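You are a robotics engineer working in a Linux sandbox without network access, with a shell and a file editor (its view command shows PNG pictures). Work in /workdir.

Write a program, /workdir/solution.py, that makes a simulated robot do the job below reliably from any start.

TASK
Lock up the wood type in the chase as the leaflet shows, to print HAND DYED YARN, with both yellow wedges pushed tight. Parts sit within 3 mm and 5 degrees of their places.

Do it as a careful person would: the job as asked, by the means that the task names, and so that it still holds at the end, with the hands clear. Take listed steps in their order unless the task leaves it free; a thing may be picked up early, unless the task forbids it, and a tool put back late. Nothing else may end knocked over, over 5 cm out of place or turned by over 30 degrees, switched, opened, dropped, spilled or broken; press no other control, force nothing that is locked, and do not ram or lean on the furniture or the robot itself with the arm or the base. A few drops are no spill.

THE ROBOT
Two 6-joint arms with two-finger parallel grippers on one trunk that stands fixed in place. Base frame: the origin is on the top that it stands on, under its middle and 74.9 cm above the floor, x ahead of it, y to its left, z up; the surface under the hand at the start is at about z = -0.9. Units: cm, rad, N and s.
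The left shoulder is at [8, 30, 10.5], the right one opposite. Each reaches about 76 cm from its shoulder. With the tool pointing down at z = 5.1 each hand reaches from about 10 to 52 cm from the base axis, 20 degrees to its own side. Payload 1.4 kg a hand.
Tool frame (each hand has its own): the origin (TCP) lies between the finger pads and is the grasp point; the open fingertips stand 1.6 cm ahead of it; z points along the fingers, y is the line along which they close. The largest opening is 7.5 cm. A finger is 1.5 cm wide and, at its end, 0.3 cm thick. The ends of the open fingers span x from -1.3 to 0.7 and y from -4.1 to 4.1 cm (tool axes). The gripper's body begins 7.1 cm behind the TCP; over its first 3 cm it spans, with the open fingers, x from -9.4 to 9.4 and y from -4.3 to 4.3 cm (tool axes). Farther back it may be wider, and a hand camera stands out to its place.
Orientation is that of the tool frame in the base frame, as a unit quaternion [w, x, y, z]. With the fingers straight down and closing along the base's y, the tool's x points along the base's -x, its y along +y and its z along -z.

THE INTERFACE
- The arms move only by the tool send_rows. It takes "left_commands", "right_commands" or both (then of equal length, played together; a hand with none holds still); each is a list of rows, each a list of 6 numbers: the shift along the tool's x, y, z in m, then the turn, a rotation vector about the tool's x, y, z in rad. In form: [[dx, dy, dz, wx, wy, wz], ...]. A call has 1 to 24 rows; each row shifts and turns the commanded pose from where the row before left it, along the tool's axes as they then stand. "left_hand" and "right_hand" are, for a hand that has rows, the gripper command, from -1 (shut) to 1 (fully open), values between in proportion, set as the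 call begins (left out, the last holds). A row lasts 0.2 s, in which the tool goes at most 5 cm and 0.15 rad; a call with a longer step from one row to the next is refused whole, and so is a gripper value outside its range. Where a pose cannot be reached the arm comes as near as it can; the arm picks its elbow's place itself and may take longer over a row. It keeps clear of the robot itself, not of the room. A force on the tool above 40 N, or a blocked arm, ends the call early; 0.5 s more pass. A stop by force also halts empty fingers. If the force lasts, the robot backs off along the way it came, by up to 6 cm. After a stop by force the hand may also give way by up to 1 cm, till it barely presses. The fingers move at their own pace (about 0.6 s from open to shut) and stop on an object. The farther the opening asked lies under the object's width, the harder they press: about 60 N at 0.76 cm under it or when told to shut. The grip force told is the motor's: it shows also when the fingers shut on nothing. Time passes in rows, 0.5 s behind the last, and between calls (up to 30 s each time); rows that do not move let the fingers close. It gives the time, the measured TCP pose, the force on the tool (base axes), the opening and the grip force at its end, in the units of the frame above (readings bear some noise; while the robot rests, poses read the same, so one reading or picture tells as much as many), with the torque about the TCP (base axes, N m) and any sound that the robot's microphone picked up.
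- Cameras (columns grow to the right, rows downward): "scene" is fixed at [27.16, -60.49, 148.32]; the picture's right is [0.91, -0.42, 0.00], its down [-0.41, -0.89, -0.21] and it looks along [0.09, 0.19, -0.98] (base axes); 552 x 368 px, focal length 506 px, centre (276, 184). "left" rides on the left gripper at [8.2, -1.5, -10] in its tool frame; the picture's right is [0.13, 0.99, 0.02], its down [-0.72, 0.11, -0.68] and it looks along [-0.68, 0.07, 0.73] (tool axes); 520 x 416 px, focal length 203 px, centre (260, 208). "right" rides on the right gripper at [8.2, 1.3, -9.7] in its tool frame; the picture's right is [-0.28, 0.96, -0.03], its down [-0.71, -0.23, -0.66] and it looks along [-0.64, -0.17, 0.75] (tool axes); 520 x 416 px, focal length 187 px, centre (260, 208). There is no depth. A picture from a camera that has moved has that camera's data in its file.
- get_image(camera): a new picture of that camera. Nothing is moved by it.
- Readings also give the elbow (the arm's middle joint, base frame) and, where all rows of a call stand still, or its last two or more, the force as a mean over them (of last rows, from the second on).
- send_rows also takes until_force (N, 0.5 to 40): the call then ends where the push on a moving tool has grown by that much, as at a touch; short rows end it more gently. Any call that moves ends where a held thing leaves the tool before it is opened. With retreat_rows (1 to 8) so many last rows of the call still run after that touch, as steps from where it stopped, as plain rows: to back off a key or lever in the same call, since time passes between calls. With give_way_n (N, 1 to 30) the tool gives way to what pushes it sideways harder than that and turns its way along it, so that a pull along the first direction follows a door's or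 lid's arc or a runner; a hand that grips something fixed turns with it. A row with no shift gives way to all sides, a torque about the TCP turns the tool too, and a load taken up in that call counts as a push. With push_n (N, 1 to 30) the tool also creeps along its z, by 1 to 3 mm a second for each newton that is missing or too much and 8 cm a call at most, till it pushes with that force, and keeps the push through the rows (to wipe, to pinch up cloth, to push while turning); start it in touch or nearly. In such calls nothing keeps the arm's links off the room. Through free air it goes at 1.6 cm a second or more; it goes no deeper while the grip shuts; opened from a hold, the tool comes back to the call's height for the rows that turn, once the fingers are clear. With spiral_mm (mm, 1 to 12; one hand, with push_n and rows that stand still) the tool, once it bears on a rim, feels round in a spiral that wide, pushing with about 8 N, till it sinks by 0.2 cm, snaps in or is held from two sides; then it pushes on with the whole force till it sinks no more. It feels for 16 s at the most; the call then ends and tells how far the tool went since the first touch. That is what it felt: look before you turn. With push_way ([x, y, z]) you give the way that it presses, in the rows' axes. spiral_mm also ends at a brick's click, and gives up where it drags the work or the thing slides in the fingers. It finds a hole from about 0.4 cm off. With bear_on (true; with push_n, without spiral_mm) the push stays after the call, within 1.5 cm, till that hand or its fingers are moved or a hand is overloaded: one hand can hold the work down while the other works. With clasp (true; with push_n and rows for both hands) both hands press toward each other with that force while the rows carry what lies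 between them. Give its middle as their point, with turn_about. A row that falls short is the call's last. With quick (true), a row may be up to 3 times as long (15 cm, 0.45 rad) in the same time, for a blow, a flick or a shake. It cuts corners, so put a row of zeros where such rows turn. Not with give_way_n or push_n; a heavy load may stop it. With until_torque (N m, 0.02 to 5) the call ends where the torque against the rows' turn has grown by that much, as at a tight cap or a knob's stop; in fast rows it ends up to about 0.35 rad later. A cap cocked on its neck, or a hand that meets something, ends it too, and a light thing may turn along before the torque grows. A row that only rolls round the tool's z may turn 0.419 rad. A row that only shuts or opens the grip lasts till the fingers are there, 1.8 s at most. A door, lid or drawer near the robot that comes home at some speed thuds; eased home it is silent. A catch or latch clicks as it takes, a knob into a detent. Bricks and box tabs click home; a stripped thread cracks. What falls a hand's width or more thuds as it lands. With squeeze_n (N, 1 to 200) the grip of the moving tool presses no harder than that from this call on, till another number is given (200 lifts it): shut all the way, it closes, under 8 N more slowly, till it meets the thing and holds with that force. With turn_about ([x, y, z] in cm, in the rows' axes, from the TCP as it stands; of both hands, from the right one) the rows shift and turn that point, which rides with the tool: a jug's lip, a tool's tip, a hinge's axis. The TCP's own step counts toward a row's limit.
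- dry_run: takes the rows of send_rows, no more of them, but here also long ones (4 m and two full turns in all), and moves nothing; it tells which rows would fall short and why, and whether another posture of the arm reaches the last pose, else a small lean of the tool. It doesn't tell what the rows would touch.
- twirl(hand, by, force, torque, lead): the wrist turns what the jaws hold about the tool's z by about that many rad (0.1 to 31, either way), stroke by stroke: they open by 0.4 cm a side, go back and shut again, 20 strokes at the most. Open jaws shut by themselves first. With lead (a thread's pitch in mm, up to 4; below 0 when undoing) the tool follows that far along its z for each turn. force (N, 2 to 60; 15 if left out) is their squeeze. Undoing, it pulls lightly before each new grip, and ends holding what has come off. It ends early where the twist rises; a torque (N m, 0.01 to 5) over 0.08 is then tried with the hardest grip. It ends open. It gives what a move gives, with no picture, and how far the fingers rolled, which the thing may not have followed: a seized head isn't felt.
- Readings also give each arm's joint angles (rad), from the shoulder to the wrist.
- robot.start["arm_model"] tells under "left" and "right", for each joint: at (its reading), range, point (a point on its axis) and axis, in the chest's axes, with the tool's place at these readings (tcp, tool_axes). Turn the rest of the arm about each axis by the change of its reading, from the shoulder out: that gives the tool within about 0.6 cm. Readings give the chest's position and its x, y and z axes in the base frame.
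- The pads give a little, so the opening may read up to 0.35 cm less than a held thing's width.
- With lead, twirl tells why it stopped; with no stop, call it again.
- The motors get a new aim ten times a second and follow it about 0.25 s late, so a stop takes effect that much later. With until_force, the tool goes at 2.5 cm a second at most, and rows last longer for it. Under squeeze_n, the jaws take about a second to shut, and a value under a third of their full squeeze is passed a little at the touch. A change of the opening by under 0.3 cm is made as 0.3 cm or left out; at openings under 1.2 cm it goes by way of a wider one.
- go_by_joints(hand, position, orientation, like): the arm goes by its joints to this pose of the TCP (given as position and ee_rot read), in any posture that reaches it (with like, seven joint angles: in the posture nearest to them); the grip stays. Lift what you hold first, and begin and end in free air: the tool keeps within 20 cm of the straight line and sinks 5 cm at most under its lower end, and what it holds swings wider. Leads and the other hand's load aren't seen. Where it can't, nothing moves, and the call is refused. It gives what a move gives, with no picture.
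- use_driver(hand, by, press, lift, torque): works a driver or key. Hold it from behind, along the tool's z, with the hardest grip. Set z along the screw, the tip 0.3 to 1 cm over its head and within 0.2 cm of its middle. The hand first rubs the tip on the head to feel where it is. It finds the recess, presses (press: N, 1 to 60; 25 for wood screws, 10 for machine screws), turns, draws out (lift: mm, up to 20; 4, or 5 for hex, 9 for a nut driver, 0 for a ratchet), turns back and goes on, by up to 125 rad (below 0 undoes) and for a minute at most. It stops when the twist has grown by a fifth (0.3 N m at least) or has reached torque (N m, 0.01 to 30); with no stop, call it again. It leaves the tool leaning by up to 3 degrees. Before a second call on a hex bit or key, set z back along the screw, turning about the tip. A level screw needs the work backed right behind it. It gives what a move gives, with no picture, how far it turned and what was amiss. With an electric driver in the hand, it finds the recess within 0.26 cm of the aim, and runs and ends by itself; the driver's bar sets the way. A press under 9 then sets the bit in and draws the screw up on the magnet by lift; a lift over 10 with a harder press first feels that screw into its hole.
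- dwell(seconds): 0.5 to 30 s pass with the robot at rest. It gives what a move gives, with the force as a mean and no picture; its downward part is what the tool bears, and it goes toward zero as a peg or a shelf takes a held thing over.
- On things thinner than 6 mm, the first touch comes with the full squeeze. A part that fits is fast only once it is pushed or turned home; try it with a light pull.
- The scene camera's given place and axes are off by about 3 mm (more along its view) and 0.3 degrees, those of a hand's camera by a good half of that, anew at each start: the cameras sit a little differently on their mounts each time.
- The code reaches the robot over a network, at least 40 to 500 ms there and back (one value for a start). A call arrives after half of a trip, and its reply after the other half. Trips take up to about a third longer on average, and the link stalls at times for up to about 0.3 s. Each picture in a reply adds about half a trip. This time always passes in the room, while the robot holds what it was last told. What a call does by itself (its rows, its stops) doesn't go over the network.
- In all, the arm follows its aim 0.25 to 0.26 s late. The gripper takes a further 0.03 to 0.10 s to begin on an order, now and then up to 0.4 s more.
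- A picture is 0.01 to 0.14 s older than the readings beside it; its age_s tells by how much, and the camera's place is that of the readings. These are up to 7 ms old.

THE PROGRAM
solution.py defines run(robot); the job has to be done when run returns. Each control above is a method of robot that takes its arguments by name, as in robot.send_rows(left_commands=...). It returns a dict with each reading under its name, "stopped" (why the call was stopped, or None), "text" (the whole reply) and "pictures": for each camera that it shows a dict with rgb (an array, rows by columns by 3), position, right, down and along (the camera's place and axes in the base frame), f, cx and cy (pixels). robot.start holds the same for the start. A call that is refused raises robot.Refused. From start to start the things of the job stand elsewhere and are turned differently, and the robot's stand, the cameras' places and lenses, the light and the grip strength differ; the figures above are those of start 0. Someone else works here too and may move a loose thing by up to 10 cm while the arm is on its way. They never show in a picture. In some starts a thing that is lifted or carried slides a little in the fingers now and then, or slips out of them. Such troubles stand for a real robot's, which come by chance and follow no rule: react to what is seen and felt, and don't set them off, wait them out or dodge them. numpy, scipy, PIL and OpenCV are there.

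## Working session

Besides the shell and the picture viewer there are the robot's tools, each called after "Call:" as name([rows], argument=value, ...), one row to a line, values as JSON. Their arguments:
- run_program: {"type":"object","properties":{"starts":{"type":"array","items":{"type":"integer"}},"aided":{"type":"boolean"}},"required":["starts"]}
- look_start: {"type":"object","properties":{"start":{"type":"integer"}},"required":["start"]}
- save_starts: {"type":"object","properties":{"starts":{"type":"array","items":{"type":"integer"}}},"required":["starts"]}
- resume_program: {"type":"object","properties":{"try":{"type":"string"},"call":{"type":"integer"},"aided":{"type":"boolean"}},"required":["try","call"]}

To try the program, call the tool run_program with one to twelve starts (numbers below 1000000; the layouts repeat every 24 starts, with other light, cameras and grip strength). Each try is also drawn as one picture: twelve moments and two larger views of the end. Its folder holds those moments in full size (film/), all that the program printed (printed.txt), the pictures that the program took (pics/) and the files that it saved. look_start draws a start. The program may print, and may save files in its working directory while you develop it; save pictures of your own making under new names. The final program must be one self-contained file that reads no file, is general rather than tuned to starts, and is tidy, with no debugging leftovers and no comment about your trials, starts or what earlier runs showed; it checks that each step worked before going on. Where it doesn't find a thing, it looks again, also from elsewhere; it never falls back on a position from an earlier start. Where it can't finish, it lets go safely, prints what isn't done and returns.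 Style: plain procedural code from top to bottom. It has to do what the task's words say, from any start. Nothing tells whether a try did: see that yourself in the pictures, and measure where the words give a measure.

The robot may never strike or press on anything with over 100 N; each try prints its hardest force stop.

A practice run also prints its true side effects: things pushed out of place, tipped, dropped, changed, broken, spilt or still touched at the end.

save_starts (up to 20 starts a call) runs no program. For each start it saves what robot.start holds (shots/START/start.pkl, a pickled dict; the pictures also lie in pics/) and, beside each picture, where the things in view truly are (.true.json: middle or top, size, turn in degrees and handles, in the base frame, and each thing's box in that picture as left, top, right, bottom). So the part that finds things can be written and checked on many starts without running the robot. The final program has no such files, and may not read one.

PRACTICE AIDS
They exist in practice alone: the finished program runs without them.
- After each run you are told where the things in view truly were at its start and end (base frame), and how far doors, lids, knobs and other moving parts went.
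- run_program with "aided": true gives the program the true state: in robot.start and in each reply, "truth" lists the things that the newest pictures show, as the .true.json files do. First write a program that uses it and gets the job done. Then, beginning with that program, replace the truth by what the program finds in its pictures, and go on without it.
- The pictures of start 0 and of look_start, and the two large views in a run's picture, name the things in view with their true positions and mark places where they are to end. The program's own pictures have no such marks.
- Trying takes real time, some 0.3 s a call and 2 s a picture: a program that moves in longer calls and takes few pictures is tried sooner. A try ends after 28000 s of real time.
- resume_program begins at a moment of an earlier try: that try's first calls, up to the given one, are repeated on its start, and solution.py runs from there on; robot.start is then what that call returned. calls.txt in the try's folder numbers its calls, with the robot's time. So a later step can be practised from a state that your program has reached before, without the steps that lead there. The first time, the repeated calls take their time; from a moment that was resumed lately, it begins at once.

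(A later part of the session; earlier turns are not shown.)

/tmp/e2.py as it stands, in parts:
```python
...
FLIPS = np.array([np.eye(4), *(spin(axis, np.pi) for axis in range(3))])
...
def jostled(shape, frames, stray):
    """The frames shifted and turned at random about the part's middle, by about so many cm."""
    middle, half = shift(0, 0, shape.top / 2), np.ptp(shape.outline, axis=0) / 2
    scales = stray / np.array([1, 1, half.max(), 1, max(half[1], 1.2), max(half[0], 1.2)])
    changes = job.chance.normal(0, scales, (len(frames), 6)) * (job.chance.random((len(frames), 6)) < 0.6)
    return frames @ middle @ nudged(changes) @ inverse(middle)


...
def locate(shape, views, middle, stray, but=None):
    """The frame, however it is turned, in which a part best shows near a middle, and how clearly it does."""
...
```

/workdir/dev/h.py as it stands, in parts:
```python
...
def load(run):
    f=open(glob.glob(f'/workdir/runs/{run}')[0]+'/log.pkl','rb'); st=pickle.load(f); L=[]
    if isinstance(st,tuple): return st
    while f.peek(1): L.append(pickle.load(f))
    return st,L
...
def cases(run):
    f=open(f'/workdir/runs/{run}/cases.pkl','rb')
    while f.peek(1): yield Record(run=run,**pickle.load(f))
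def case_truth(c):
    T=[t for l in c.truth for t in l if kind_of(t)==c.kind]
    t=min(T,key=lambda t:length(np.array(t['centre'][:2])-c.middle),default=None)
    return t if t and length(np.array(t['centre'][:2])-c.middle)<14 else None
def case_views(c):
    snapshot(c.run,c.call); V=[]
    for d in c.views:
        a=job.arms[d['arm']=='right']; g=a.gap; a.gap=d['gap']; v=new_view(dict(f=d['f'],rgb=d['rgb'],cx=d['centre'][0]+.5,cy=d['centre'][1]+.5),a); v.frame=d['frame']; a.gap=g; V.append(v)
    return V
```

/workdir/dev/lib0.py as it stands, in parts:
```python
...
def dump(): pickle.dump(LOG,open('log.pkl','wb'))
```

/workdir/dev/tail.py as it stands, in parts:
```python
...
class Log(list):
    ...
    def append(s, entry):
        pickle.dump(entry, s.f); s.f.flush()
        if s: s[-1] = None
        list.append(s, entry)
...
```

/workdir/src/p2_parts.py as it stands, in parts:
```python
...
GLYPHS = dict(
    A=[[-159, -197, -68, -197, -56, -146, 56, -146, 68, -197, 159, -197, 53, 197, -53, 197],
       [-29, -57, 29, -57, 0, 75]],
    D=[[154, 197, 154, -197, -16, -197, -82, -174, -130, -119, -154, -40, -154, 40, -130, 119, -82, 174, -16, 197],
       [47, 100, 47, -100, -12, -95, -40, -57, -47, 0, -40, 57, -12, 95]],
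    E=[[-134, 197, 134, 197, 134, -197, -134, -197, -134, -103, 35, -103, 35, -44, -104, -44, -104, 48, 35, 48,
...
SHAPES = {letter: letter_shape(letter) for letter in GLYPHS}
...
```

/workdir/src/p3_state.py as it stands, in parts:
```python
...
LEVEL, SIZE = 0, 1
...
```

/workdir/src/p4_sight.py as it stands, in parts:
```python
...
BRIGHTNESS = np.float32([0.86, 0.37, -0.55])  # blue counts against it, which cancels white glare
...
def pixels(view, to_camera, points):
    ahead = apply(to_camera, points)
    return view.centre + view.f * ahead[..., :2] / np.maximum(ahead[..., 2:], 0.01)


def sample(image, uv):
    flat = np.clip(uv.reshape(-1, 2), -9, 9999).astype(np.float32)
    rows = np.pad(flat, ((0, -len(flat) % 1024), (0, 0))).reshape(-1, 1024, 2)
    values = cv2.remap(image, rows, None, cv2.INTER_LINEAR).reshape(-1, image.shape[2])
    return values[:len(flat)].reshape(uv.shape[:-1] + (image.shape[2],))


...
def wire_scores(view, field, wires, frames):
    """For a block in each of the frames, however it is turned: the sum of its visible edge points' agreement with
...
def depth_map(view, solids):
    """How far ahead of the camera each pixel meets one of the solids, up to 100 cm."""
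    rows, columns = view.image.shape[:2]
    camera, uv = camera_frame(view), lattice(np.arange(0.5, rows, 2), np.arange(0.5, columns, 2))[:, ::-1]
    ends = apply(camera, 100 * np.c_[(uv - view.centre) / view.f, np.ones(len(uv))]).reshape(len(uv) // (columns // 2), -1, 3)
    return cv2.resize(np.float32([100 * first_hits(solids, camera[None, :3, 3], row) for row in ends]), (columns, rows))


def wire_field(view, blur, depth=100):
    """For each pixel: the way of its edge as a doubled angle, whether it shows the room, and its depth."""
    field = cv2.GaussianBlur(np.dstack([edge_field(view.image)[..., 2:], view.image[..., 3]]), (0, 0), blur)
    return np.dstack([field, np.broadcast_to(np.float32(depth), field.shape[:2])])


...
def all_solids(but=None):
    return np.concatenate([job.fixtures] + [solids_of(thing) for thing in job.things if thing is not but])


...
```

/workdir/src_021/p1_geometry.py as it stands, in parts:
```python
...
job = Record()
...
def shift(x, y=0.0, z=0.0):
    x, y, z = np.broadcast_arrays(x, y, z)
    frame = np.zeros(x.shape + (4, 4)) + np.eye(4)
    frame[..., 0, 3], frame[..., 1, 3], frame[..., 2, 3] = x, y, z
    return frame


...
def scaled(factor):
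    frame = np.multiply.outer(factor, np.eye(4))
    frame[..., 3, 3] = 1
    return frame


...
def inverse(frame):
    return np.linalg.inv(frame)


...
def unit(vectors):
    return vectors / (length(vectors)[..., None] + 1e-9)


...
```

```bash
cd /workdir && cat src/p4_sight.py src/p5_track.py; grep -n "^def " src/p6_motion.py src/p7_survey.py src/p1_geometry.py | cut -d: -f3- | tr '\n' ' '
```

```text
# ---------------------------------------------------------------- pictures

GRAIN = 5  # pixels per cm of a picture that is flattened onto a level plane
BRIGHTNESS = np.float32([0.86, 0.37, -0.55])  # blue counts against it, which cancels white glare
CONTRAST = np.float32(2 * np.eye(3) - 2 / 3 + 1 / 9)  # weighs changes of hue above changes of light


def camera_frame(view, x=None):
    """Where a view was taken from: fixed once the filter has learnt from it."""
    x = job.x if x is None else x
    if view.frame is not None:
        return view.frame
    return tool_frame(view.arm, x) @ view.arm.mount @ nudged(x[..., view.arm.bracket])


def pixels(view, to_camera, points):
    ahead = apply(to_camera, points)
    return view.centre + view.f * ahead[..., :2] / np.maximum(ahead[..., 2:], 0.01)


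def sample(image, uv):
    flat = np.clip(uv.reshape(-1, 2), -9, 9999).astype(np.float32)
    rows = np.pad(flat, ((0, -len(flat) % 1024), (0, 0))).reshape(-1, 1024, 2)
    values = cv2.remap(image, rows, None, cv2.INTER_LINEAR).reshape(-1, image.shape[2])
    return values[:len(flat)].reshape(uv.shape[:-1] + (image.shape[2],))


def gripper_mask(view, size):
    """1 where a hand's picture is free of its own gripper."""
    free = np.ones(size, np.uint8)
    tip = [[0.6, 0, 1.6], [-0.6, 0, 1.6], [0.6, 0.3, 1.6], [0.7, 0, -5.3], [0.7, 2.0, -5.3], [-5, 0, -5.6]]
    root = [[-2.6, 0, -1.6], [-9.6, 0, -5.6], [0.7, 0, -5.3], [0.7, 2.0, -5.3], [-2, 2.0, -7.2], [-9.6, 2.0, -7.2]]
    pieces = [lattice([-9.6, -0.5], [-4.6, 4.6], [-6.8, -9]), lattice([-7, -1.4], [-3, 3], [-9, -13])]
    pieces += [(np.array(piece) + [0, view.gap / 2, 0]) * [1, side, 1] for piece in (tip, root) for side in (1, -1)]
    to_camera = inverse(view.arm.mount @ nudged(job.x[view.arm.bracket]))
    for piece in pieces:
        corners = np.clip(pixels(view, to_camera, piece), -9999, 9999).astype(np.int32)
        cv2.fillConvexPoly(free, cv2.convexHull(corners), 0)
    return cv2.erode(free, np.ones((7, 7)))


def log_colours(rgb):
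    """The logarithms of a picture's colours, with what is nearly burnt out by the sun drawn apart."""
    colours = cv2.GaussianBlur(rgb.astype(np.float32) / 255, (0, 0), 0.7)
    return np.log(colours + 0.12) + 0.6 * np.exp((colours.min(2, keepdims=True) - 1) / 0.06)


def new_view(picture, arm):
    """A picture made ready: the logarithms of its colours and, as a fourth channel, where it shows the room."""
    view = Record(arm=arm, f=picture["f"], rgb=picture["rgb"], centre=np.array([picture["cx"], picture["cy"]]) - 0.5)
    view.frame, view.q, view.gap = (None, arm.q, arm.gap) if arm else (given_frame(picture), None, None)
    colours = log_colours(view.rgb)
    free = np.ones(colours.shape[:2]) if arm is None else gripper_mask(view, colours.shape[:2])
    view.image = np.dstack([colours, free]).astype(np.float32)
    return view


def edge_field(image):
    """Two vectors a pixel: the way of rising brightness, and the way of any change of colour as a doubled angle."""
    dx, dy = (cv2.Scharr(image[..., :3], -1, *order, scale=1 / 32) for order in ((1, 0), (0, 1)))
    rise = np.dstack([dx @ BRIGHTNESS, dy @ BRIGHTNESS])
    xx, xy, yy = (np.einsum("ijk,ijk->ij", cv2.transform(a, CONTRAST), b) for a, b in ((dx, dx), (dx, dy), (dy, dy)))
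    steep, strong = (0.5 * (e + cv2.dilate(e, np.ones((3, 3))))[..., None] for e in (length(rise) ** 2, xx + yy))
    return np.dstack([rise / np.sqrt(steep + 0.04 ** 2), np.dstack([xx - yy, 2 * xy]) / (strong + 0.025 ** 2)])


def flatten(view, frame, top, reach):
    """The view as from straight above, on the plane at height top of a frame, and the edges in it."""
    half = np.ceil(np.broadcast_to(reach, 2) * GRAIN).astype(int)
    to_camera = inverse(camera_frame(view)) @ frame
    lens = np.array([[view.f, 0, view.centre[0]], [0, view.f, view.centre[1]], [0, 0, 1]])
    plane = to_camera @ shift(*(-half / GRAIN), top) @ scaled(0.5 / GRAIN)
    image = cv2.pyrDown(cv2.warpPerspective(view.image, lens @ plane[:3, [0, 1, 3]], tuple(4 * half + 1),
                                            flags=cv2.INTER_LINEAR | cv2.WARP_INVERSE_MAP))
    rows, columns = np.ogrid[:image.shape[0], :image.shape[1]]
    ahead = 2 * plane[2, 0] * columns + 2 * plane[2, 1] * rows + plane[2, 3] > 1
    free = cv2.erode(((image[..., 3] > 0.995) & ahead).astype(np.float32), np.ones((3, 3)))
    field = edge_field(image) * free[..., None]
    return Record(image=image, field=field, free=free[..., None], half=half, top=top, frame=frame,
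                  eye=inverse(to_camera)[:3, 3])


def match_scores(flat, shape, spots, shown=True):
    """How well the shape's edges agree with the picture at each spot, from -1 to 1, and the share in view."""
    edges = shape.edges
    turn, origin = np.exp(1j * spots[:, 2:]), spots[:, :1] + 1j * spots[:, 1:2]
    normals, eye = turn * (edges[:, 2] + 1j * edges[:, 3]), complex(*flat.eye[:2])
    rays = origin + turn * (edges[:, 0] + 1j * edges[:, 1]) - eye
    heights = np.where((rays * normals.conj()).real < 0, edges[:, 4], edges[:, 5])
    exists = ~np.isnan(heights)
    onto = eye + rays * (flat.eye[2] - flat.top) / (flat.eye[2] - np.nan_to_num(heights))
    uv = np.stack([onto.real, onto.imag], -1) * GRAIN + flat.half
    field, doubled = sample(flat.field, uv), normals ** 2
    rises = field[..., 0] * normals.real + field[..., 1] * normals.imag
    changes = field[..., 2] * doubled.real + field[..., 3] * doubled.imag
    dark = edges[:, 6] * ((heights > 0) | (edges[:, 6] > 0))
    agree = dark * rises + (1 - abs(dark)) * np.maximum(changes, -0.3)
    weight = exists * shown / exists.sum(1, keepdims=True)
    share = (weight * sample(flat.free, uv)[..., 0]).sum(1)
    return (weight * agree).sum(1) / (0.85 * share + 0.15), share


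def best_match(flat, shape, spots, shown=True):
    """The best of the spots, refined: spot, score and share in view."""
    step = np.array([0.2, 0.2, 0.25 / length(shape.outline).max()])
    for shrink in (1, 0.7, 0.5, 0.3, 0):
        scores, shares = match_scores(flat, shape, spots, shown)
        best = scores.argmax()
        found = spots[best], scores[best], shares[best]
        spots = spots[best] + lattice(*[[-1, 0, 1]] * 3) * step * shrink
    return found


def wire_scores(view, field, wires, frames):
    """For a block in each of the frames, however it is turned: the sum of its visible edge points' agreement with
    a wire field, and their number."""
    to_camera = (inverse(camera_frame(view)) @ frames).astype(np.float32)
    points, ways, first, second = np.moveaxis(wires.astype(np.float32) @ np.swapaxes(to_camera[:, None, :3, :3], -1, -2), 2, 0)
    points = points + to_camera[:, None, :3, 3]
    facing = [np.einsum("ijk,ijk->ij", points, normals) < 0 for normals in (first, second)]
    flat = points[..., :2] / np.maximum(points[..., 2:], 0.01)
    du, dv = np.moveaxis(unit(ways[..., :2] - flat * ways[..., 2:]), -1, 0)
    values = sample(field, view.centre + view.f * flat)
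    weights = ((facing[0] | facing[1]) - 0.4 * (facing[0] & facing[1])) * values[..., 2] * (points[..., 2] < values[..., 3] + 0.4)
    agree = values[..., 0] * (dv * dv - du * du) - values[..., 1] * 2 * du * dv
    return (weights * np.maximum(agree, -0.2)).sum(1), weights.sum(1)


def depth_map(view, solids):
    """How far ahead of the camera each pixel meets one of the solids, up to 100 cm."""
    rows, columns = view.image.shape[:2]
    camera, uv = camera_frame(view), lattice(np.arange(0.5, rows, 2), np.arange(0.5, columns, 2))[:, ::-1]
    ends = apply(camera, 100 * np.c_[(uv - view.centre) / view.f, np.ones(len(uv))]).reshape(len(uv) // (columns // 2), -1, 3)
    return cv2.resize(np.float32([100 * first_hits(solids, camera[None, :3, 3], row) for row in ends]), (columns, rows))


def wire_field(view, blur, depth=100):
    """For each pixel: the way of its edge as a doubled angle, whether it shows the room, and its depth."""
    field = cv2.GaussianBlur(np.dstack([edge_field(view.image)[..., 2:], view.image[..., 3]]), (0, 0), blur)
    return np.dstack([field, np.broadcast_to(np.float32(depth), field.shape[:2])])


def spots_around(shape, spot, distance, angle):
    return spot + lattice(spread(distance, 0.33), spread(distance, 0.33), spread(angle, 0.45 / length(shape.outline).max()))


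def all_solids(but=None):
    return np.concatenate([job.fixtures] + [solids_of(thing) for thing in job.things if thing is not but])


def first_hits(solids, starts, ends):
    """After what share of their length straight lines meet one of the solids; 1 where they meet none."""
    start = solids[..., :3] @ starts.T + solids[..., 3:] + 0.05
    rate = solids[..., :3] @ (ends - starts).T + 1e-9
    enter = np.where(rate < 0, -start / rate, 0.004).max(1)
    leave = np.where(rate > 0, -start / rate, 1).min(1)
    return np.where(enter < leave, enter, 1).min(0)


# ---------------------------------------------------------------- following known things

def sharpness(view, frame):
    """Pixels per cm on a level face at the frame's origin, in the direction in which they are fewest."""
    eye = (inverse(frame) @ camera_frame(view))[:3, 3] - [0, 0, 2]
    return view.f * eye[2] / (eye @ eye)


def edges_in_view(view, shape, frame, thing=None):
    """A shape's edge points in its own frame, and which of them exist and are not hidden by other things."""
    edges, eye = shape.edges, (inverse(frame) @ camera_frame(view))[:2, 3]
    heights = np.where(((eye - edges[:, :2]) * edges[:, 2:4]).sum(1) > 0, edges[:, 4], edges[:, 5])
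    points = np.c_[edges[:, :2], np.nan_to_num(heights)]
    free = first_hits(all_solids(thing), apply(frame, points), camera_frame(view)[:3, 3]) == 1
    return points, ~np.isnan(heights) & free


def measure_edges(view, thing, frame, reach):
    """Seeks each edge of a thing across its direction: the points, where they show, the normals and the weights."""
    points, shown = edges_in_view(view, thing.shape, frame, thing)
    points, edges = points[shown], thing.shape.edges[shown]
    if len(points) < 5:
        return None
    to_camera, normals = inverse(camera_frame(view)) @ frame, np.c_[edges[:, 2:4], np.zeros(len(edges))]
    uv = pixels(view, to_camera, points)
    along = pixels(view, to_camera, points + np.cross([0, 0, 1], normals) * (0.25 - 0.17 * abs(edges[:, 6:7]))) - uv
    across = unit(along)[:, ::-1] * [1, -1]
    grain = ((pixels(view, to_camera, points + 0.01 * normals) - uv) * across).sum(1) * 100
    across, grain = across * np.sign(grain)[:, None], abs(grain)
    steps = spread(13, 0.5)
    cuts = np.mean([sample(view.image, (uv + k * along)[:, None] + across[:, None] * steps[:, None])
                    for k in (-1, -0.5, 0, 0.5, 1)], 0)
    change = np.gradient(np.exp(0.5 * cuts[..., :3]), axis=1)
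    slope = np.where(edges[:, 6:7] > 0, change @ BRIGHTNESS, np.sqrt(abs((change @ CONTRAST * change).sum(-1))))
    near = steps / np.clip(reach * grain, 1.5, 12)[:, None]
    peak = (slope >= np.roll(slope, 1, 1)) & (slope > np.roll(slope, -1, 1)) & (abs(near) <= 1) & (slope > 0.003)
    rows, best = np.arange(len(uv)), (peak * slope * np.exp(-near ** 2)).argmax(1)
    before, at, after = (slope[rows, (best + k) % len(steps)] for k in (-1, 0, 1))
    offset = steps[best] + 0.25 * (before - after) / np.minimum(before - 2 * at + after, -1e-9)
    good = peak[rows, best] & (grain > 2) & ((cuts[..., 3] > 0.99) | (abs(near) > 1.3)).all(1)
    if good.sum() < 8:
        return None
    weights = min(1, (12 if thing.kind == "chase" else 7) / good.sum()) / (0.3 + (grain * edges[:, 7]) ** 2)
    return points[good], (uv + across * offset[:, None])[good], across[good], weights[good]


def trial_states():
    """The states that are in doubt, and the estimate followed by a small change of each of them."""
    open_ = np.flatnonzero(np.diag(job.cov) > 0)
    return open_, np.vstack([job.x, job.x + 1e-5 * np.eye(len(job.x))[open_]])


def least_score(kind):
    return 0.4 if kind in GLYPHS or kind == "chase" else 0.33


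def follow(view, thing, open_, trials):
    """The frame in which a known thing shows in a view, or None."""
    frame = shape_frame(thing)
    grain = sharpness(view, frame)
    if grain < (2.5 if thing.kind == "chase" else 3.2):
        return None
    points, shown = edges_in_view(view, thing.shape, frame, thing)
    to_camera = inverse(camera_frame(view, trials)) @ shape_frame(thing, trials)
    if (shown * sample(view.image, pixels(view, to_camera[0], points))[:, 3]).mean() < 0.1:
        return None
    eye = inverse(to_camera[0])[:3, 3]
    rays = apply(inverse(to_camera[0]), to_camera[:, :3, 3]) - eye
    drift = (eye - rays * eye[2] / rays[:, 2:])[1:, :2] / 1e-5
    doubt = np.sqrt(np.trace(drift.T @ job.cov[np.ix_(open_, open_)] @ drift))
    turn_doubt = np.sqrt(job.cov[thing.slot[2], thing.slot[2]]) + 0.015 * doubt
    distance, angle = min(0.3 + 2 * doubt, 4), min(0.03 + 2 * turn_doubt, 0.6)
    flat = flatten(view, frame, thing.shape.top, abs(thing.shape.outline).max(0) + distance + 5)
    for extra in (0, 1):
        spot, score, share = best_match(flat, thing.shape, spots_around(thing.shape, 0, distance + extra, angle + 0.2 * extra), shown)
        if score > least_score(thing.kind) + 0.1 * extra or share < 0.6:
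            break
    else:
        thing.misses += grain > 5 and share > 0.75
        return None
    if score < least_score(thing.kind) + 0.2 * extra * (share < 0.6) or share < min(0.6, (0.15 if thing.kind == "chase" else 0.35) + 0.4 * doubt):
        return None
    if thing.seated and thing.kind in GLOW and mean_colour(view, to_camera[0] @ at_spot(spot), thing.shape.face) @ GLOW[thing.kind] < -0.15:
        return None
    if length(spot[:2]) > 1 and any(other.kind == thing.kind and other is not thing and not other.holder and
                                    length((thing_frame(other) - frame @ at_spot(spot))[:2, 3]) < 1.2 for other in job.things):
        return None
    if length(spot[:2]) > 0.3 + 3 * doubt or abs(spot[2]) > 0.07 + 3 * turn_doubt:
        if share < 0.7 or grain < 5 or score < 0.55:
            thing.misses += grain > 5 and share > 0.75
            return None
        loosen(thing, length(spot[:2]), abs(spot[2]))
    thing.score, thing.misses, thing.seen = score, 0, job.looks
    return frame @ at_spot(spot)


def correct(view, matches):
    """The filter's update from things with the frames in which they show."""
    open_, trials = trial_states()
    prior, cov = job.x[open_], job.cov[np.ix_(open_, open_)]
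    from_room = inverse(camera_frame(view, trials))
    varied = [from_room @ shape_frame(thing, trials) for thing, _ in matches]
    gain = cov
    for round_, reach in enumerate((0.3, 0.25, 0.2)):
        sets, slopes = [], []
        for (thing, frame), to_camera in zip(matches, varied):
            wide = 1 + (thing.kind == "chase") * (2 - round_) * 25 * np.sqrt(cov[SIZE, SIZE])
            found = measure_edges(view, thing, shape_frame(thing) if round_ else frame, reach * wide)
            if found:
                across = (pixels(view, to_camera, found[0]) * found[2]).sum(-1)
                slopes.append((across[1:] - across[0]).T / 1e-5)
                sets.append((thing, *found))
        if not sets:
            break
        slopes, weights = np.vstack(slopes), np.concatenate([found[4] for found in sets])
        for step in range(4):
            from_room = inverse(camera_frame(view))
            misfit = np.concatenate([((pixels(view, from_room @ shape_frame(thing), points) - uv) * across).sum(1)
                                     for thing, points, uv, across, _ in sets])
            usual = 1e3 if round_ == step == 0 else max(1, 2 * np.median(abs(misfit)))
            weighed = slopes.T * weights / (1 + (misfit / usual) ** 2)
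            gain = np.linalg.solve(np.eye(len(cov)) + cov @ (weighed @ slopes), cov)
            job.x[open_] = prior + gain @ (weighed @ (slopes @ (job.x[open_] - prior) - misfit))
        view.misfit = np.median(abs(misfit))  # dev
    job.cov[np.ix_(open_, open_)] = (gain + gain.T) / 2


def take_in(view):
    """Finds the known things in a view and learns from them."""
    job.looks += 1
    for thing in job.things:
        loosen(thing, 0.012, 0.012 / length(thing.shape.outline).max())
    for letters in (True, False):
        open_, trials = trial_states()
        matches = [(thing, follow(view, thing, open_, trials)) for thing in job.things
                   if (thing.kind in GLYPHS) == letters and not thing.holder]
        correct(view, [(thing, frame) for thing, frame in matches if frame is not None])
    view.frame = camera_frame(view)


def look(arm):
    view = new_view(job.robot.get_image(camera=arm.name)["pictures"][arm.name], arm)
    take_in(view)
    return view


def check_hold(view, thing):
    """Sees whether a held part has slid down in the fingers. Returns how clearly it shows there."""
    tool, frame = tool_frame(thing.holder), thing_frame(thing)
    drop, along, swing = lattice(np.arange(-0.5, 1.8, 0.07), spread(0.3, 0.1), spread(0.24, 0.03)).T
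    pivot = tool @ shift(*TIP[0])
    frames = pivot @ spin(1, swing) @ inverse(pivot) @ shift(*np.outer(tool[:2, 0], along), -drop) @ frame
    agree, count = wire_scores(view, wire_field(view, 0.8), thing.shape.wires, frames @ scaled(job.x[SIZE]))
    scores = agree / (count + 2) - 0.08 * np.tanh(abs(drop) / 0.3) - 0.3 * abs(along) - 0.4 * abs(swing)
    held = apply(inverse(frames) @ tool, TIP)[:, 0, 2] < thing.shape.top * job.x[SIZE] + 0.4
    slid = drop[np.where(held, scores, -9).argmax()]
    note("slid", slid, scores.max(), scores[abs(drop) < 0.15].max())
    if abs(slid) > 0.35:
        thing.grip = inverse(tool) @ shift(0, 0, -slid) @ frame
    return scores.max()


def note_joints(arm, q):
    """Takes new joint readings; the errors that belong to one posture fade with the way gone."""
    keep = np.exp(-(length(q - arm.q) / 0.8) ** 0.7)
    job.x[arm.wobble] *= keep
    job.cov[arm.wobble] *= keep
    job.cov[:, arm.wobble] *= keep
    job.cov[arm.wobble, arm.wobble] += (1 - keep ** 2) * WOBBLE ** 2
    arm.q = q


FINGER_LINES = np.array([[[0.62, 0.24, 1.46], [0.6, 0.68, -0.9]], [[0.62, 0, 1.46], [0.6, 0, -0.9]],
                         [[-0.55, 0, 1.49], [-2.5, 0, -1]], [[0.62, 0, 1.46], [-0.55, 0, 1.49]],
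                         [[0.62, 0, 1.46], [0.62, 0.24, 1.46]]])


def sight_fingers(arm, views):
    """Learns how a hand's camera sits on its bracket from where the fingertips show."""
    offsets = lattice(*[spread(0.5, 0.06)] * 3)
    scores = -0.25 * length(offsets) ** 2
    for view in views:
        lines = np.vstack([(FINGER_LINES + [0, view.gap / 2, 0]) * [1, side, 1] for side in (1, -1)])
        points = lines[:, :1] + (lines[:, 1:] - lines[:, :1]) * np.linspace(0.15, 0.85, 6)[:, None]
        uv = pixels(view, inverse(arm.mount), (points + offsets[:, None, None]).reshape(-1, 3)).reshape(-1, 10, 6, 2)
        doubled = -(unit(uv[0, :, -1] - uv[0, :, 0]) @ [1, 1j]) ** 2
        field = sample(edge_field(view.image), uv).mean(2)
        agree = field[..., 2] * doubled.real + field[..., 3] * doubled.imag
        scores += agree @ np.tile([1, 0.3, 1, 0.6, 0.6], 2) / 7 / len(views)
    open_, trials = trial_states()
    tip = np.array([[0, 0, 1.0]])
    shows = (apply(arm.mount @ inverse(arm.mount @ nudged(trials[:, arm.bracket])), tip) - tip)[:, 0]
    slopes, cov = (shows[1:] - shows[0]).T / 1e-5, job.cov[np.ix_(open_, open_)]
    gain = cov @ slopes.T @ np.linalg.inv(slopes @ cov @ slopes.T + np.diag([0.06, 0.04, 0.08]) ** 2)
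    job.x[open_] += gain @ (offsets[scores.argmax()] - shows[0])
    job.cov[np.ix_(open_, open_)] -= gain @ slopes @ cov
def ball_chain(start, end, count): def finger_balls(): def other_arm(arm): def slack(q): def load_balls(thing): def arm_balls(arm, frames, gap, load=None): def room_around(points, radii, skip=()): def self_clearance(arm, q, gap): def clearance(arm, q, gap, skip=(), load=None): def step_sizes(tools): def take_readings(reply): def send(arm, aims, gap=None, **options): def leverage(arm, q, force): def drive(arm, path, pace=3.5, gap=None, touching=False, force=(0, 0, 0)): def set_gap(arm, gap, **options): def leg(arm, a, b): def route(arm, goal, gap): def travel(arm, goal, gap=None): def park(arm): def park_both(): def anchor(arm, goal): def recover(arm): def reachable(arm, tools): def glide(arm, tools, pace=0.7, within=None, force=(0, 0, 0)): def leaflet_pairs(margin): def chase_pairs(margin): def soften(view): def pair_scores(views, channel, points, poses): def refine_pose(views, channel, pairs, starts, margin): def seek_pose(views, channel, pairs, middle, reach): def set_fixtures(margin): def mosaic(views, top): def proposals(views, shapes, taken): def mean_colour(view, to_camera, points): def tint_misfit(kind, colour, around): def oddness(kind, spot): def close_ups(views, frame, shape): def second_opinion(flat, kind, spot, score): def evidence(flats, kind, spot): def identify(flats, kinds): def footprint(kind, spot, margin=0): def overlap(first, second, share=0.2): def discover(views, kinds, known): def discover_letters(view): def go_over(views): def lacking(kind): def take_stock(views, families=FAMILIES, but=None): def random_postures(): def view_quality(arm, postures, points): def look_from_best(choices): def look_closely(spot, views=(), apart=8): def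 scene_view(): def sweep(middle, radius): def begin(robot): def label_score(views, pose): def find_chase(views, middle, reach): def survey(): def shift(x, y=0.0, z=0.0): def spin(axis, angle): def scaled(factor): def nudged(v): def at_spot(spot): def spot_of(frame): def inverse(frame): def apply(frame, points): def wrap(angle, period=2 * np.pi): def length(vectors): def unit(vectors): def lattice(*axes): def spread(reach, step): def rectangle(width, height): def outward(outline): def grown(outline, margin): def prism(outline, low, high): def distance_to(planes, points): 
```

```bash
cd /workdir && nproc && cat > dev/f2.py <<'E'
exec(open('dev/h.py').read())
from multiprocessing import Pool
def one(d):
    out=[]
    for c in cases(d[5:]):
        if c.but or c.kind not in GLYPHS: continue
        V=case_views(c); t=case_truth(c); sh=SHAPES[c.kind]; t0=time.time()
        fr,sc=locate(sh,V,c.middle,c.stray)
        out.append((d[5:],c.call,c.kind,fr,sc,t,time.time()-t0))
    return out
with Pool(4) as p: R=sum(p.map(one,sorted(glob.glob('runs/022_*'))),[])
pickle.dump(R,open('v/f2.pkl','wb')); print(len(R),np.mean([r[-1] for r in R])); print([r[5] for r in R if r[5] and 80<r[5].get('tilt',0)<100][0])
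E
time python dev/f2.py
```

```text
2
42 28.311436988058546
{'name': 'letter e block', 'centre': [23.3, -48.7, 0.7], 'size': [3.2, 4.5, 2.5], 'yaw': -37.0, 'tilt': 90, 'foot_top_z': [-0.9, 2.3]}
real	5m22.341s
user	8m34.487s
sys	0m6.444s
```

```bash
cd /workdir && cat > dev/f3.py <<'E'
exec(open('dev/h.py').read())
R=pickle.load(open('v/f2.pkl','rb')); ims=[]
for run in sorted({r[0] for r in R}):
  C={c.call:c for c in cases(run) if not c.but}
  for _,call,kind,fr,sc,t,_ in [r for r in R if r[0]==run]:
    c=C[call]; V=case_views(c); sh=SHAPES[kind]; g=sh.all_wires[len(sh.wires):]
    solids=all_solids(); F=[wire_field(v,0.9,depth_map(v,solids)) for v in V]
    centre=shift(*sh.wires[:,0].mean(0)); frs=fr@centre@FLIPS@inverse(centre); s=''
    for f in frs:
        tr=np.concatenate([f[None],jostled(sh,np.tile(f,(300,1,1)),0.08)])@scaled(job.x[SIZE])
        P=np.array([wire_scores(v,fl,g,tr) for v,fl in zip(V,F)])  # view,2,n
        a,n=P.sum(0); i=(a-.12*n).argmax()
        s+=f" | z{f[2,2]:+.1f} {a[i]/max(n[i],1):.2f} n{n[i]/len(g):.1f}"
    if (t and t.get('tilt',0)>3) or fr[2,2]<.99 or sc<.65:
        print(run[9:],call,kind,t.get('tilt',0) if t else '?',f'{sc:.2f}',s)
        if not t or t.get('tilt',0)>60 or sc<.5:
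          row=[]
          for v in V[:4]:
            u=pixels(v,inverse(v.frame),fr[None,:3,3])[0]; im=cv2.resize(cv2.getRectSubPix(v.rgb,(70,70),tuple(map(float,u))),(140,140),interpolation=cv2.INTER_CUBIC); row.append(im[::-1,::-1].copy())
          row+= [row[0]*0]*(4-len(row)); im=np.hstack(row); cv2.putText(im,f"{run[9:]} {call} {kind}",(2,12),0,.45,(0,255,0)); ims.append(im)
ims+=[ims[0]*0]*(len(ims)%2)
cv2.imwrite('v/f3.png',np.hstack([np.vstack(ims[::2]),np.vstack(ims[1::2])])[...,::-1])
E
time python dev/f3.py
```

```text
25 370 E 90 0.44  | z-0.0 0.44 n1.2 | z+0.0 0.36 n1.2 | z+0.0 0.34 n1.2 | z-0.0 0.43 n1.2
25 397 E ? 0.57  | z+1.0 0.29 n2.4 | z-1.0 0.00 n0.0 | z-1.0 0.00 n0.0 | z+1.0 0.26 n2.4
25 443 Y 180 0.43  | z+1.0 0.22 n1.6 | z-1.0 0.00 n0.0 | z-1.0 0.00 n0.0 | z+1.0 0.15 n1.8
25 643 N 29 0.82  | z+0.9 0.56 n2.4 | z-0.9 0.00 n0.0 | z-0.9 0.00 n0.0 | z+0.9 0.56 n2.4
26 552 Y 0 0.63  | z+1.0 0.56 n2.4 | z-1.0 0.00 n0.0 | z-1.0 0.00 n0.0 | z+1.0 0.17 n2.4
26 577 R 90 0.57  | z-0.0 0.40 n1.8 | z+0.0 0.39 n0.6 | z+0.0 0.40 n0.6 | z-0.0 0.40 n1.8
26 609 R 180 0.40  | z+1.0 0.21 n2.4 | z-1.0 0.00 n0.0 | z-1.0 0.00 n0.0 | z+1.0 0.19 n2.4
26 651 N 35 0.77  | z+0.8 0.53 n2.4 | z-0.8 0.00 n0.0 | z-0.8 0.00 n0.0 | z+0.8 0.53 n2.4
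26 671 A 0 0.60  | z+1.0 0.47 n2.4 | z-1.0 0.00 n0.0 | z-1.0 0.00 n0.0 | z+1.0 0.10 n2.3
30 447 Y ? 0.35  | z+1.0 0.27 n1.9 | z-1.0 0.00 n0.0 | z-1.0 0.00 n0.0 | z+1.0 0.11 n1.8
30 521 R 180 0.57  | z-0.1 0.71 n1.2 | z+0.1 0.25 n1.8 | z+0.1 0.35 n1.2 | z-0.1 0.69 n1.2
30 552 R ? 0.44  | z-0.0 0.54 n1.2 | z+0.0 0.24 n1.2 | z+0.0 0.24 n1.8 | z-0.0 0.55 n1.2
30 581 R ? 0.51  | z-0.1 0.44 n1.8 | z+0.1 0.47 n1.8 | z+0.1 0.46 n1.8 | z-0.1 0.42 n1.8
30 687 A 144 0.57  | z+0.8 0.23 n2.4 | z-0.8 0.00 n0.0 | z-0.8 0.00 n0.0 | z+0.8 0.17 n2.4
31 403 E 90 0.76  | z+0.0 0.51 n1.2 | z-0.0 0.32 n1.8 | z-0.0 0.39 n1.8 | z+0.0 0.50 n1.2
31 511 Y 0 0.61  | z+1.0 0.53 n2.4 | z-1.0 0.00 n0.0 | z-1.0 0.00 n0.0 | z+1.0 0.13 n2.4
31 647 R 90 0.91  | z+0.0 0.52 n2.4 | z-0.0 0.56 n1.2 | z-0.0 0.58 n1.2 | z+0.0 0.54 n2.4
31 677 R 180 0.74  | z+1.0 0.26 n2.4 | z-1.0 0.00 n0.0 | z-1.0 0.00 n0.0 | z+1.0 0.29 n2.4
39 342 E 90 0.82  | z-0.0 0.59 n1.2 | z+0.0 0.47 n1.2 | z+0.0 0.39 n1.2 | z-0.0 0.59 n1.2
39 490 R 90 0.77  | z+0.0 0.60 n1.8 | z-0.0 0.38 n1.2 | z-0.0 0.35 n0.6 | z+0.0 0.58 n1.8
43 403 Y 90 0.62  | z-0.0 0.35 n2.4 | z+0.0 0.00 n0.0 | z+0.0 0.00 n0.0 | z-0.0 0.33 n2.4
43 432 Y 180 0.54  | z+1.0 0.19 n2.4 | z-1.0 0.00 n0.0 | z-1.0 0.00 n0.0 | z+1.0 0.11 n2.4
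43 575 N 0 0.62  | z+1.0 0.45 n2.4 | z-1.0 0.00 n0.0 | z-1.0 0.00 n0.0 | z+1.0 0.44 n2.4
43 596 A 42 0.77  | z+0.7 0.48 n2.4 | z-0.7 0.00 n0.0 | z-0.7 0.00 n0.0 | z+0.7 0.20 n2.4
real	0m14.964s
user	0m13.106s
sys	0m0.499s
```

View /workdir/v/f3.png

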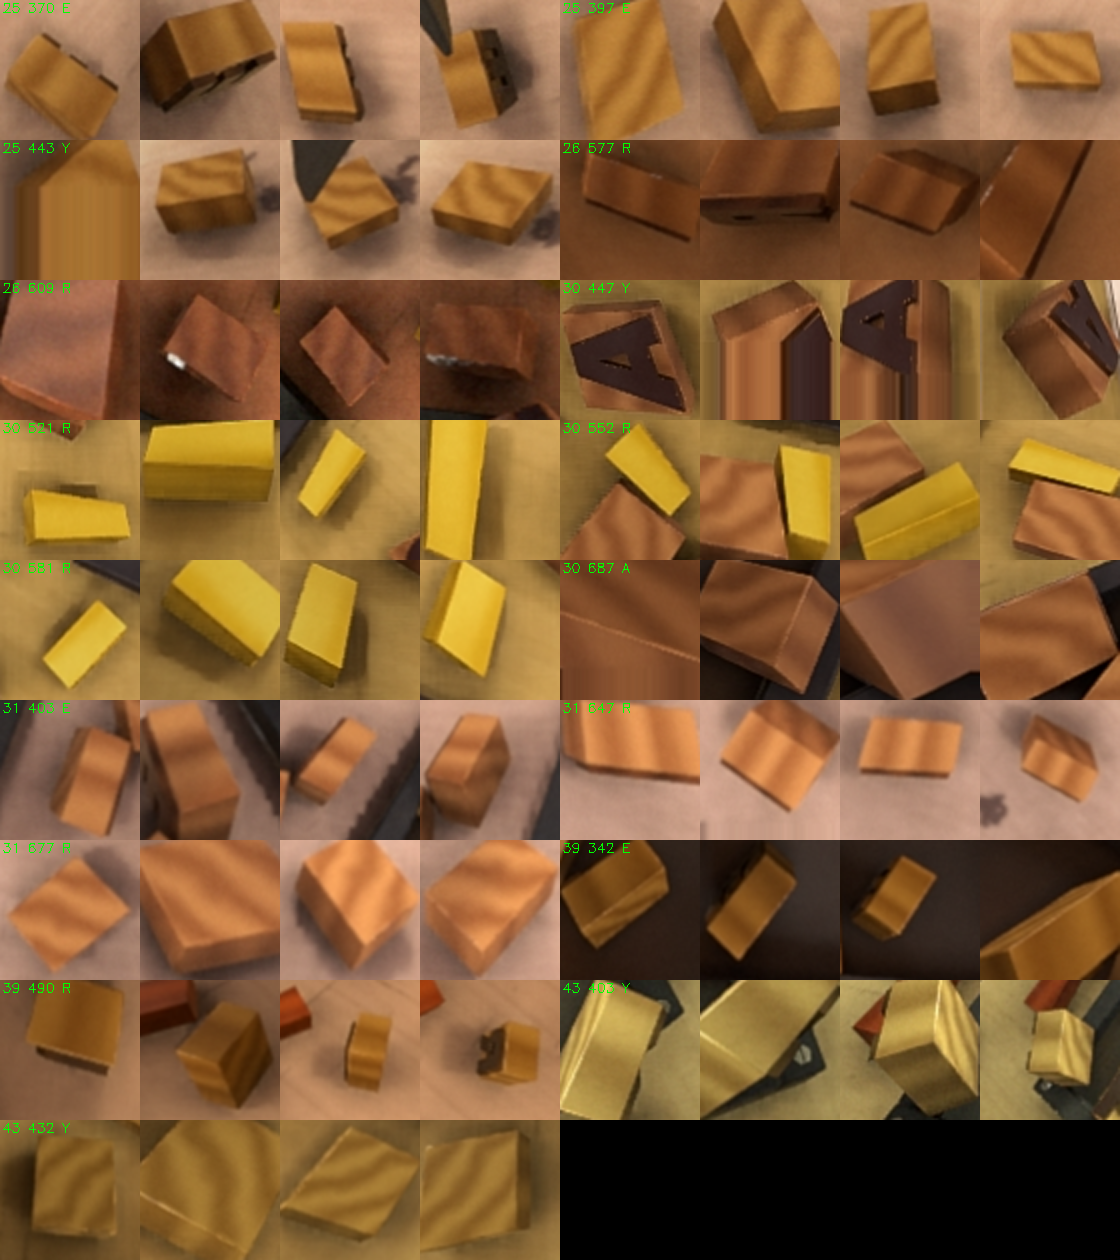

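```bash
cd /workdir && for s in 25 30 37 39; do echo "-- $s"; awk '$1>215 && $1<300' runs/022_start$s/notes.txt | grep -E " turn |grip|descend|slid" | grep -v "plan turn" | grep -A7 "fallen" | cut -c1-70 | head -17 | tr '\n' '|'; echo; done; cat dev/show.py; ls runs/022_start39/ runs/022_start39/film | head -30 | tr '\n' ' '
```

```text
-- 25
241 grip strip fallen on face 2 1.35 1.28|242 turn 5.77 [ 51.68 -35.86  -0.78] 0.44|245 slid 0.06 0.45 0.45|246 descend [ 0.02  0.05 -0.03]|247 slid 0.06 0.45 0.45|248 descend [0.05 0.03 0.04]|249 descend [ 0.14 -0.08  0.13]|250 descend [-0.05 -0.   -0.07]|--|270 grip strip fallen on face 1 1.91 1.84|271 turn 5.04 [ 48.81 -37.81  -0.57] 0.44|273 slid 0.06 0.33 0.33|277 descend [-0.05  0.03 -0.12]|278 slid 0.06 0.33 0.33|280 descend [-0.03 -0.11  0.09]|281 descend [-0.05  0.21  0.02]|282 descend [-0.03  0.16 -0.11]|
-- 30
247 grip strip fallen on face 2 1.20 1.12|248 turn 7.32 [ 20.1  -17.25   0.44] 0.54|251 slid -0.01 0.41 0.41|253 descend [-0.13  0.02 -0.11]|254 slid -0.01 0.35 0.35|255 descend [ 0.05  0.08 -0.13]|256 descend [ 0.08 -0.19  0.19]|257 descend [ 0.04  0.05 -0.4 ]|--|279 grip strip fallen on face 1 1.70 1.60|280 turn 5.35 [ 48.82 -30.52   0.61] 0.44|284 slid 0.06 0.40 0.40|287 descend [0.   0.04 0.09]|288 slid 0.06 0.40 0.40|289 descend [0.04 0.   0.09]|290 descend [ 0.01 -0.09  0.06]|291 descend [-0.15  0.01 -0.28]|
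-- 37
235 grip strip fallen on face 1 1.89 1.84|236 turn 5.26 [21.92 -1.68  0.34] 0.44|239 slid 0.13 0.43 0.43|240 descend [-0.01 -0.   -0.07]|241 slid 0.06 0.44 0.44|242 descend [ 0.11 -0.04 -0.  ]|243 descend [ 0.05 -0.    0.01]|244 descend [ 0.14 -0.07  0.01]|--|265 grip strip fallen on face 1 1.89 1.84|266 turn 5.12 [29.39  1.9   0.28] 0.44|268 slid 0.06 0.47 0.47|270 descend [-0.09  0.07 -0.08]|271 slid 0.06 0.46 0.46|272 descend [ 0.12 -0.05 -0.07]|273 descend [ 0.13 -0.1   0.38]|274 descend [ 0.01 -0.08  0.11]|
-- 39
233 grip strip fallen on face 1 1.69 1.61|234 turn 6.85 [16.24  0.99  0.36] 0.44|238 slid -0.01 0.50 0.50|239 descend [0.05 0.03 0.  ]|240 slid 0.06 0.51 0.51|241 descend [-0.05  0.    0.05]|242 descend [0.14 0.14 0.05]|243 descend [ 0.06  0.05 -0.07]|--|264 grip strip fallen on face 1 1.69 1.61|265 turn 6.63 [28.64  4.64  0.4 ] 0.44|267 slid -0.01 0.52 0.52|269 descend [ 0.06  0.08 -0.18]|270 slid -0.01 0.53 0.53|271 descend [-0.03 -0.06 -0.02]|272 descend [ 0.09 -0.07  0.26]|273 descend [-0.11  0.1  -0.24]|
# show.py RUN out CALL... : the pictures at/before calls with the estimates after them; env K=kind crops round that thing, Z=zoom
exec(open('dev/h.py').read())
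st,L=load(sys.argv[1]); K=os.environ.get('K'); Z=float(os.environ.get('Z',2.5 if K else 1)); R=int(os.environ.get('R',90)); ims=[]
for n in map(int,sys.argv[3:]):
    i=max(j for j in range(n) if L[j]['name']=='get_image'); l=L[i]; p=pic(l); im=cv2.resize(p['rgb'],None,fx=Z,fy=Z,interpolation=cv2.INTER_CUBIC)
    im=(255*(im/255.)**float(os.environ.get('G',.7))).astype(np.uint8); mid=None
    if l['kw']['camera']!='scene':
        job.robot=Record(start=st); job.x=np.zeros(0); job.cov=np.zeros((0,0)); new_states([0,1],[1,1]); job.arms=[new_arm('left',1,st),new_arm('right',-1,st)]
        arm=job.arms[l['kw']['camera']=='right']; arm.q=joint_readings(arm,[m['r'] for m in [dict(r=st)]+L[:i] if 'right_joint angles' in m.get('r',{})][-1])
        nx=L[min(i+1,len(L)-1)]; job.x=nx['x']; v=Record(arm=arm,frame=None,f=p['f'],centre=np.array([p['cx'],p['cy']])-.5); C=inverse(camera_frame(v))
        for k,slot,fr,held in nx['things']:
            sh=SHAPES[k]; P=np.c_[sh.outline,np.full(4,sh.top)]*job.x[1]
            if apply(C@fr,P)[:,2].min()<1: continue
            u=(pixels(v,C@fr,P)+.5)*Z-.5
            if not os.environ.get('N'):
                for c in u: cv2.drawMarker(im,tuple(np.round(c).astype(int)),(0,255,255) if held else (0,255,0),0,5)
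            if k==K and (mid is None or held or length(u.mean(0)/Z-[260,230])<length(mid/Z-[260,230])): mid=u.mean(0)
    if K:
        mid=np.array([260,230])*Z if mid is None else mid; im=cv2.getRectSubPix(im,(int(2*R*Z),)*2,tuple(map(float,mid)))
    im=np.ascontiguousarray(im[::-1,::-1]) if l['kw']['camera']!='scene' else im; cv2.putText(im,str(i+1),(5,15),0,.5,(0,255,255)); ims.append(im)
c=int(os.environ.get('C',3)); h,w=np.max([i.shape[:2] for i in ims],0); ims=[np.pad(i,((0,h-i.shape[0]),(0,w-i.shape[1]),(0,0))) for i in ims]; c=min(c,len(ims)); ims+=[ims[0]*0]*(-len(ims)%c)
cv2.imwrite('v/'+sys.argv[2]+'.png',np.vstack([np.hstack(ims[i:i+c]) for i in range(0,len(ims),c)])[...,::-1])
runs/022_start39/: calls.txt cases.pkl film film.png log.pkl notes.txt pics printed.txt snaps.pkl solution.py  runs/022_start39/film: 00_0s.png 01_33s.png 02_89s.png 03_137s.png 04_270s.png 05_384s.png 06_598s.png 07_822s.png 08_1037s.png 09_1212s.png 10_1495s.png 11_1670s.png 
```

```bash
cd /workdir && grep -n -A8 "^def mean_colour" src/p7_survey.py; grep -n -A42 "^def view_quality" src/p7_survey.py; cat > dev/f4.py <<'E'
exec(open('dev/h.py').read())
R=pickle.load(open('v/f2.pkl','rb')); ims=[]
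for run in sorted({r[0] for r in R}):
  C={c.call:c for c in cases(run) if not c.but}
  for _,call,kind,fr,sc,t,_ in [r for r in R if r[0]==run]:
    if not((t and t.get('tilt',0)>3) or fr[2,2]<.99 or sc<.65): continue
    c=C[call]; V=case_views(c); sh=SHAPES[kind]
    d=np.array([[cv2.pointPolygonTest(np.float32(l).reshape(-1,2)/100,p[:2],True) for l in GLYPHS[kind]] for p in sh.face]); d=(d*[1,-1][:d.shape[1]]).min(1)
    centre=shift(*sh.wires[:,0].mean(0)); frs=fr@centre@FLIPS@inverse(centre); s=''
    for pair in ((0,3),(1,2)):
      s+=' |'
      for v in V:
        best=[]
        for f in frs[list(pair)]:
            T=inverse(v.frame)@f@scaled(job.x[SIZE]); eye=inverse(T)[:3,3]-[0,0,2.2]; cs=unit(eye)[2]
            col=sample(v.image,pixels(v,T,sh.face)); b=col[:,:3]@BRIGHTNESS; ok=col[:,3]>.99
            if cs>.1 and ok.mean()>.6: best.append((np.corrcoef(-np.tanh(d/.15)[ok],b[ok])[0,1],cs,np.median(b[ok]),np.median(col[ok,0]-col[ok,2])))
        if best: s+=' c%.1f cos%.1f b%.1f h%.1f;'%max(best)
    print(run[9:],call,kind,t.get('tilt',0) if t else '?',s.replace('0.','.'))
E
python dev/f4.py
```

```text
123:def mean_colour(view, to_camera, points):
124-    values = sample(view.image, pixels(view, to_camera, points))
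125-    return values[:, 3] @ values[:, :3] / (values[:, 3].sum() + 1e-9)
126-
127-
128-def tint_misfit(kind, colour, around):
129-    low, high = TINTS["letter" if kind in GLYPHS else kind.split()[0]]
130-    tint = np.r_[colour[0], -np.diff(colour), (colour - around) @ [[1, 1], [0, 0], [0, -1]]]
131-    return min(0.7 * abs(tint - np.clip(tint, low, high)).sum(), 0.02 if colour[2] > -0.1 else 0.08 if colour[1] > -0.1 else 0.25)
293:def view_quality(arm, postures, points):
294-    """From 0 to about 1.5: how well the arm's camera would show each point from each posture."""
295-    cameras = true_links(arm, postures, job.x)[3] @ arm.mount
296-    free = sample(arm.window, pixels(arm.lens, inverse(cameras), points))[..., 0]
297-    rays = cameras[:, None, :3, 3] - points
298-    grain = arm.lens.f * rays[..., 2] / (rays ** 2).sum(-1)
299-    return free * np.interp(grain, [3.5, 7, 12], [0, 1, 1.5])
300-
301-
302-def look_from_best(choices):
303-    """Goes to the best posture that has a clear way and looks. choices holds (arm, postures, their worth)."""
304-    ranked = []
305-    for arm, postures, worth in choices:
306-        worth = worth * (arm.side * postures[:, 0] > -1.5) * (1 if arm.at_work else 0.6) / (1 + 0.08 * length(postures - arm.q))
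307-        best = np.argsort(-worth)[:150]
308-        points, radii = arm_balls(arm, true_links(arm, postures[best], job.x), 7.5)
309-        safe = (clearance(arm, postures[best], 7.5) > 2.5) & ((points[..., 2] - radii).min(1) > job.x[LEVEL] + 6.5)
310-        ranked += [(worth[i], arm, postures[i]) for i in best[safe] if worth[i] > 0]
311-    for _, arm, posture in sorted(ranked, key=lambda entry: -entry[0])[:18:3]:
312-        try:
313-            travel(arm, posture, None if arm.held else 7.5)
314-            return look(arm)
315-        except Trouble as trouble:
316-            note("look failed", trouble)
317-            recover(arm)
318-    return None
319-
320-
321-def look_closely(spot, views=(), apart=8):
322-    """A close view of a spot, if there is one, from so far apart from the given views."""
323-    target = np.r_[spot[:2], job.x[LEVEL] + 2]
324-    earlier = np.reshape([view.frame[:3, 3] for view in views], (-1, 3))
325-    choices = []
326-    for arm in job.arms:
327-        eyes = (links(arm, job.postures)[3] @ arm.mount)[:, :3, 3]
328-        quality = view_quality(arm, job.postures, target + lattice([-3, 0, 3], [-3, 0, 3], [0])).mean(1)
329-        steep = unit(eyes - target)[:, 2]
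330-        choices.append((arm, job.postures, quality * steep * cdist(eyes, earlier).min(1, initial=apart)))
331-    return look_from_best(choices)
332-
333-
334-def scene_view():
335-    return new_view(job.robot.get_image(camera="scene")["pictures"]["scene"], None)
25 370 E 90  | c.3 cos.2 b-.1 h.7; | c.4 cos.1 b-.5 h.6; c.4 cos.3 b-.5 h.5;
25 397 E ?  | c.2 cos1.0 b.2 h.9; c.0 cos.8 b.2 h.9; c.2 cos.8 b.2 h.9; c.2 cos1.0 b.3 h.9; |
25 443 Y 180  | c-.1 cos.6 b.2 h.9; c.3 cos.9 b.2 h.9; c.0 cos.8 b.2 h.9; |
25 643 N 29  | c.9 cos.8 b-.7 h.3; c.1 cos.3 b-.5 h.3; c.8 cos.7 b-.6 h.3; c.7 cos.9 b-.8 h.3; |
26 552 Y 0  | c.6 cos1.0 b-.6 h.5; c.8 cos.8 b-.4 h.5; c.8 cos.9 b-.4 h.7; c.8 cos1.0 b-.4 h.6; |
26 577 R 90  | c.1 cos.1 b-.3 h.8; c.1 cos.3 b-.3 h.8; | c-.1 cos.2 b-.5 h.6;
26 609 R 180  | c.1 cos.9 b-.0 h.6; c-.0 cos1.0 b-.0 h.8; c.1 cos1.0 b-.1 h.7; c.1 cos.8 b-.2 h.8; |
26 651 N 35  | c.8 cos.7 b-.8 h.5; c.4 cos.8 b-.8 h.4; c.9 cos.9 b-.9 h.4; c.8 cos.8 b-.8 h.5; |
26 671 A 0  | c.8 cos1.0 b-.5 h.5; c.8 cos.9 b-.5 h.4; c.8 cos.8 b-.6 h.5; c.6 cos.9 b-.6 h.4; |
30 447 Y ?  | c.8 cos.9 b-.6 h.5; c.8 cos.7 b-.6 h.4; c.8 cos.5 b-.5 h.4; |
30 521 R 180  | | c.2 cos.6 b.2 h1.2; c.1 cos.1 b-.1 h.8;
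30 552 R ?  | c.2 cos.5 b.4 h1.3; | c.1 cos.3 b.1 h.8;
30 581 R ?  | c.3 cos.3 b.4 h1.2; | c.3 cos.4 b.1 h1.1;
30 687 A 144  | c.2 cos.7 b-.1 h.8; c.3 cos.8 b-.1 h.8; c-.1 cos.4 b-.1 h.8; c.2 cos1.0 b.1 h.8; |
31 403 E 90  | c-.0 cos.2 b-.5 h.5; | c.4 cos.2 b-.2 h.6; c.4 cos.4 b-.1 h.7;
31 511 Y 0  | c.9 cos1.0 b-.1 h.6; c.9 cos.8 b-.3 h.6; c.9 cos.8 b-.2 h.6; c.9 cos1.0 b-.5 h.4; |
31 647 R 90  | c.2 cos.4 b.0 h.8; c.3 cos.4 b-.1 h.8; |
31 677 R 180  | c.1 cos1.0 b.2 h.8; c.1 cos.9 b.2 h.8; c.1 cos.8 b.3 h.8; c.3 cos.8 b.2 h.8; |
39 342 E 90  | | c.3 cos.3 b.0 h1.0; c.5 cos.2 b-.0 h.8;
39 490 R 90  | c.1 cos.5 b-.2 h1.1; | c.6 cos.3 b-.4 h.6;
43 403 Y 90  | c.3 cos.1 b.1 h.6; c.1 cos.3 b.2 h.7; c.3 cos.5 b.2 h.7; |
43 432 Y 180  | c.1 cos1.0 b.1 h.9; c.1 cos.9 b.1 h.9; c.1 cos1.0 b.2 h.9; c.2 cos.9 b.1 h.8; |
43 575 N 0  | c.7 cos1.0 b-.6 h.3; c.8 cos.5 b-.4 h.3; c.8 cos1.0 b-.6 h.4; c.8 cos.8 b-.4 h.4; |
43 596 A 42  | c.9 cos.7 b-.3 h.4; c.8 cos.5 b-.2 h.3; c.9 cos.8 b-.1 h.3; |
```

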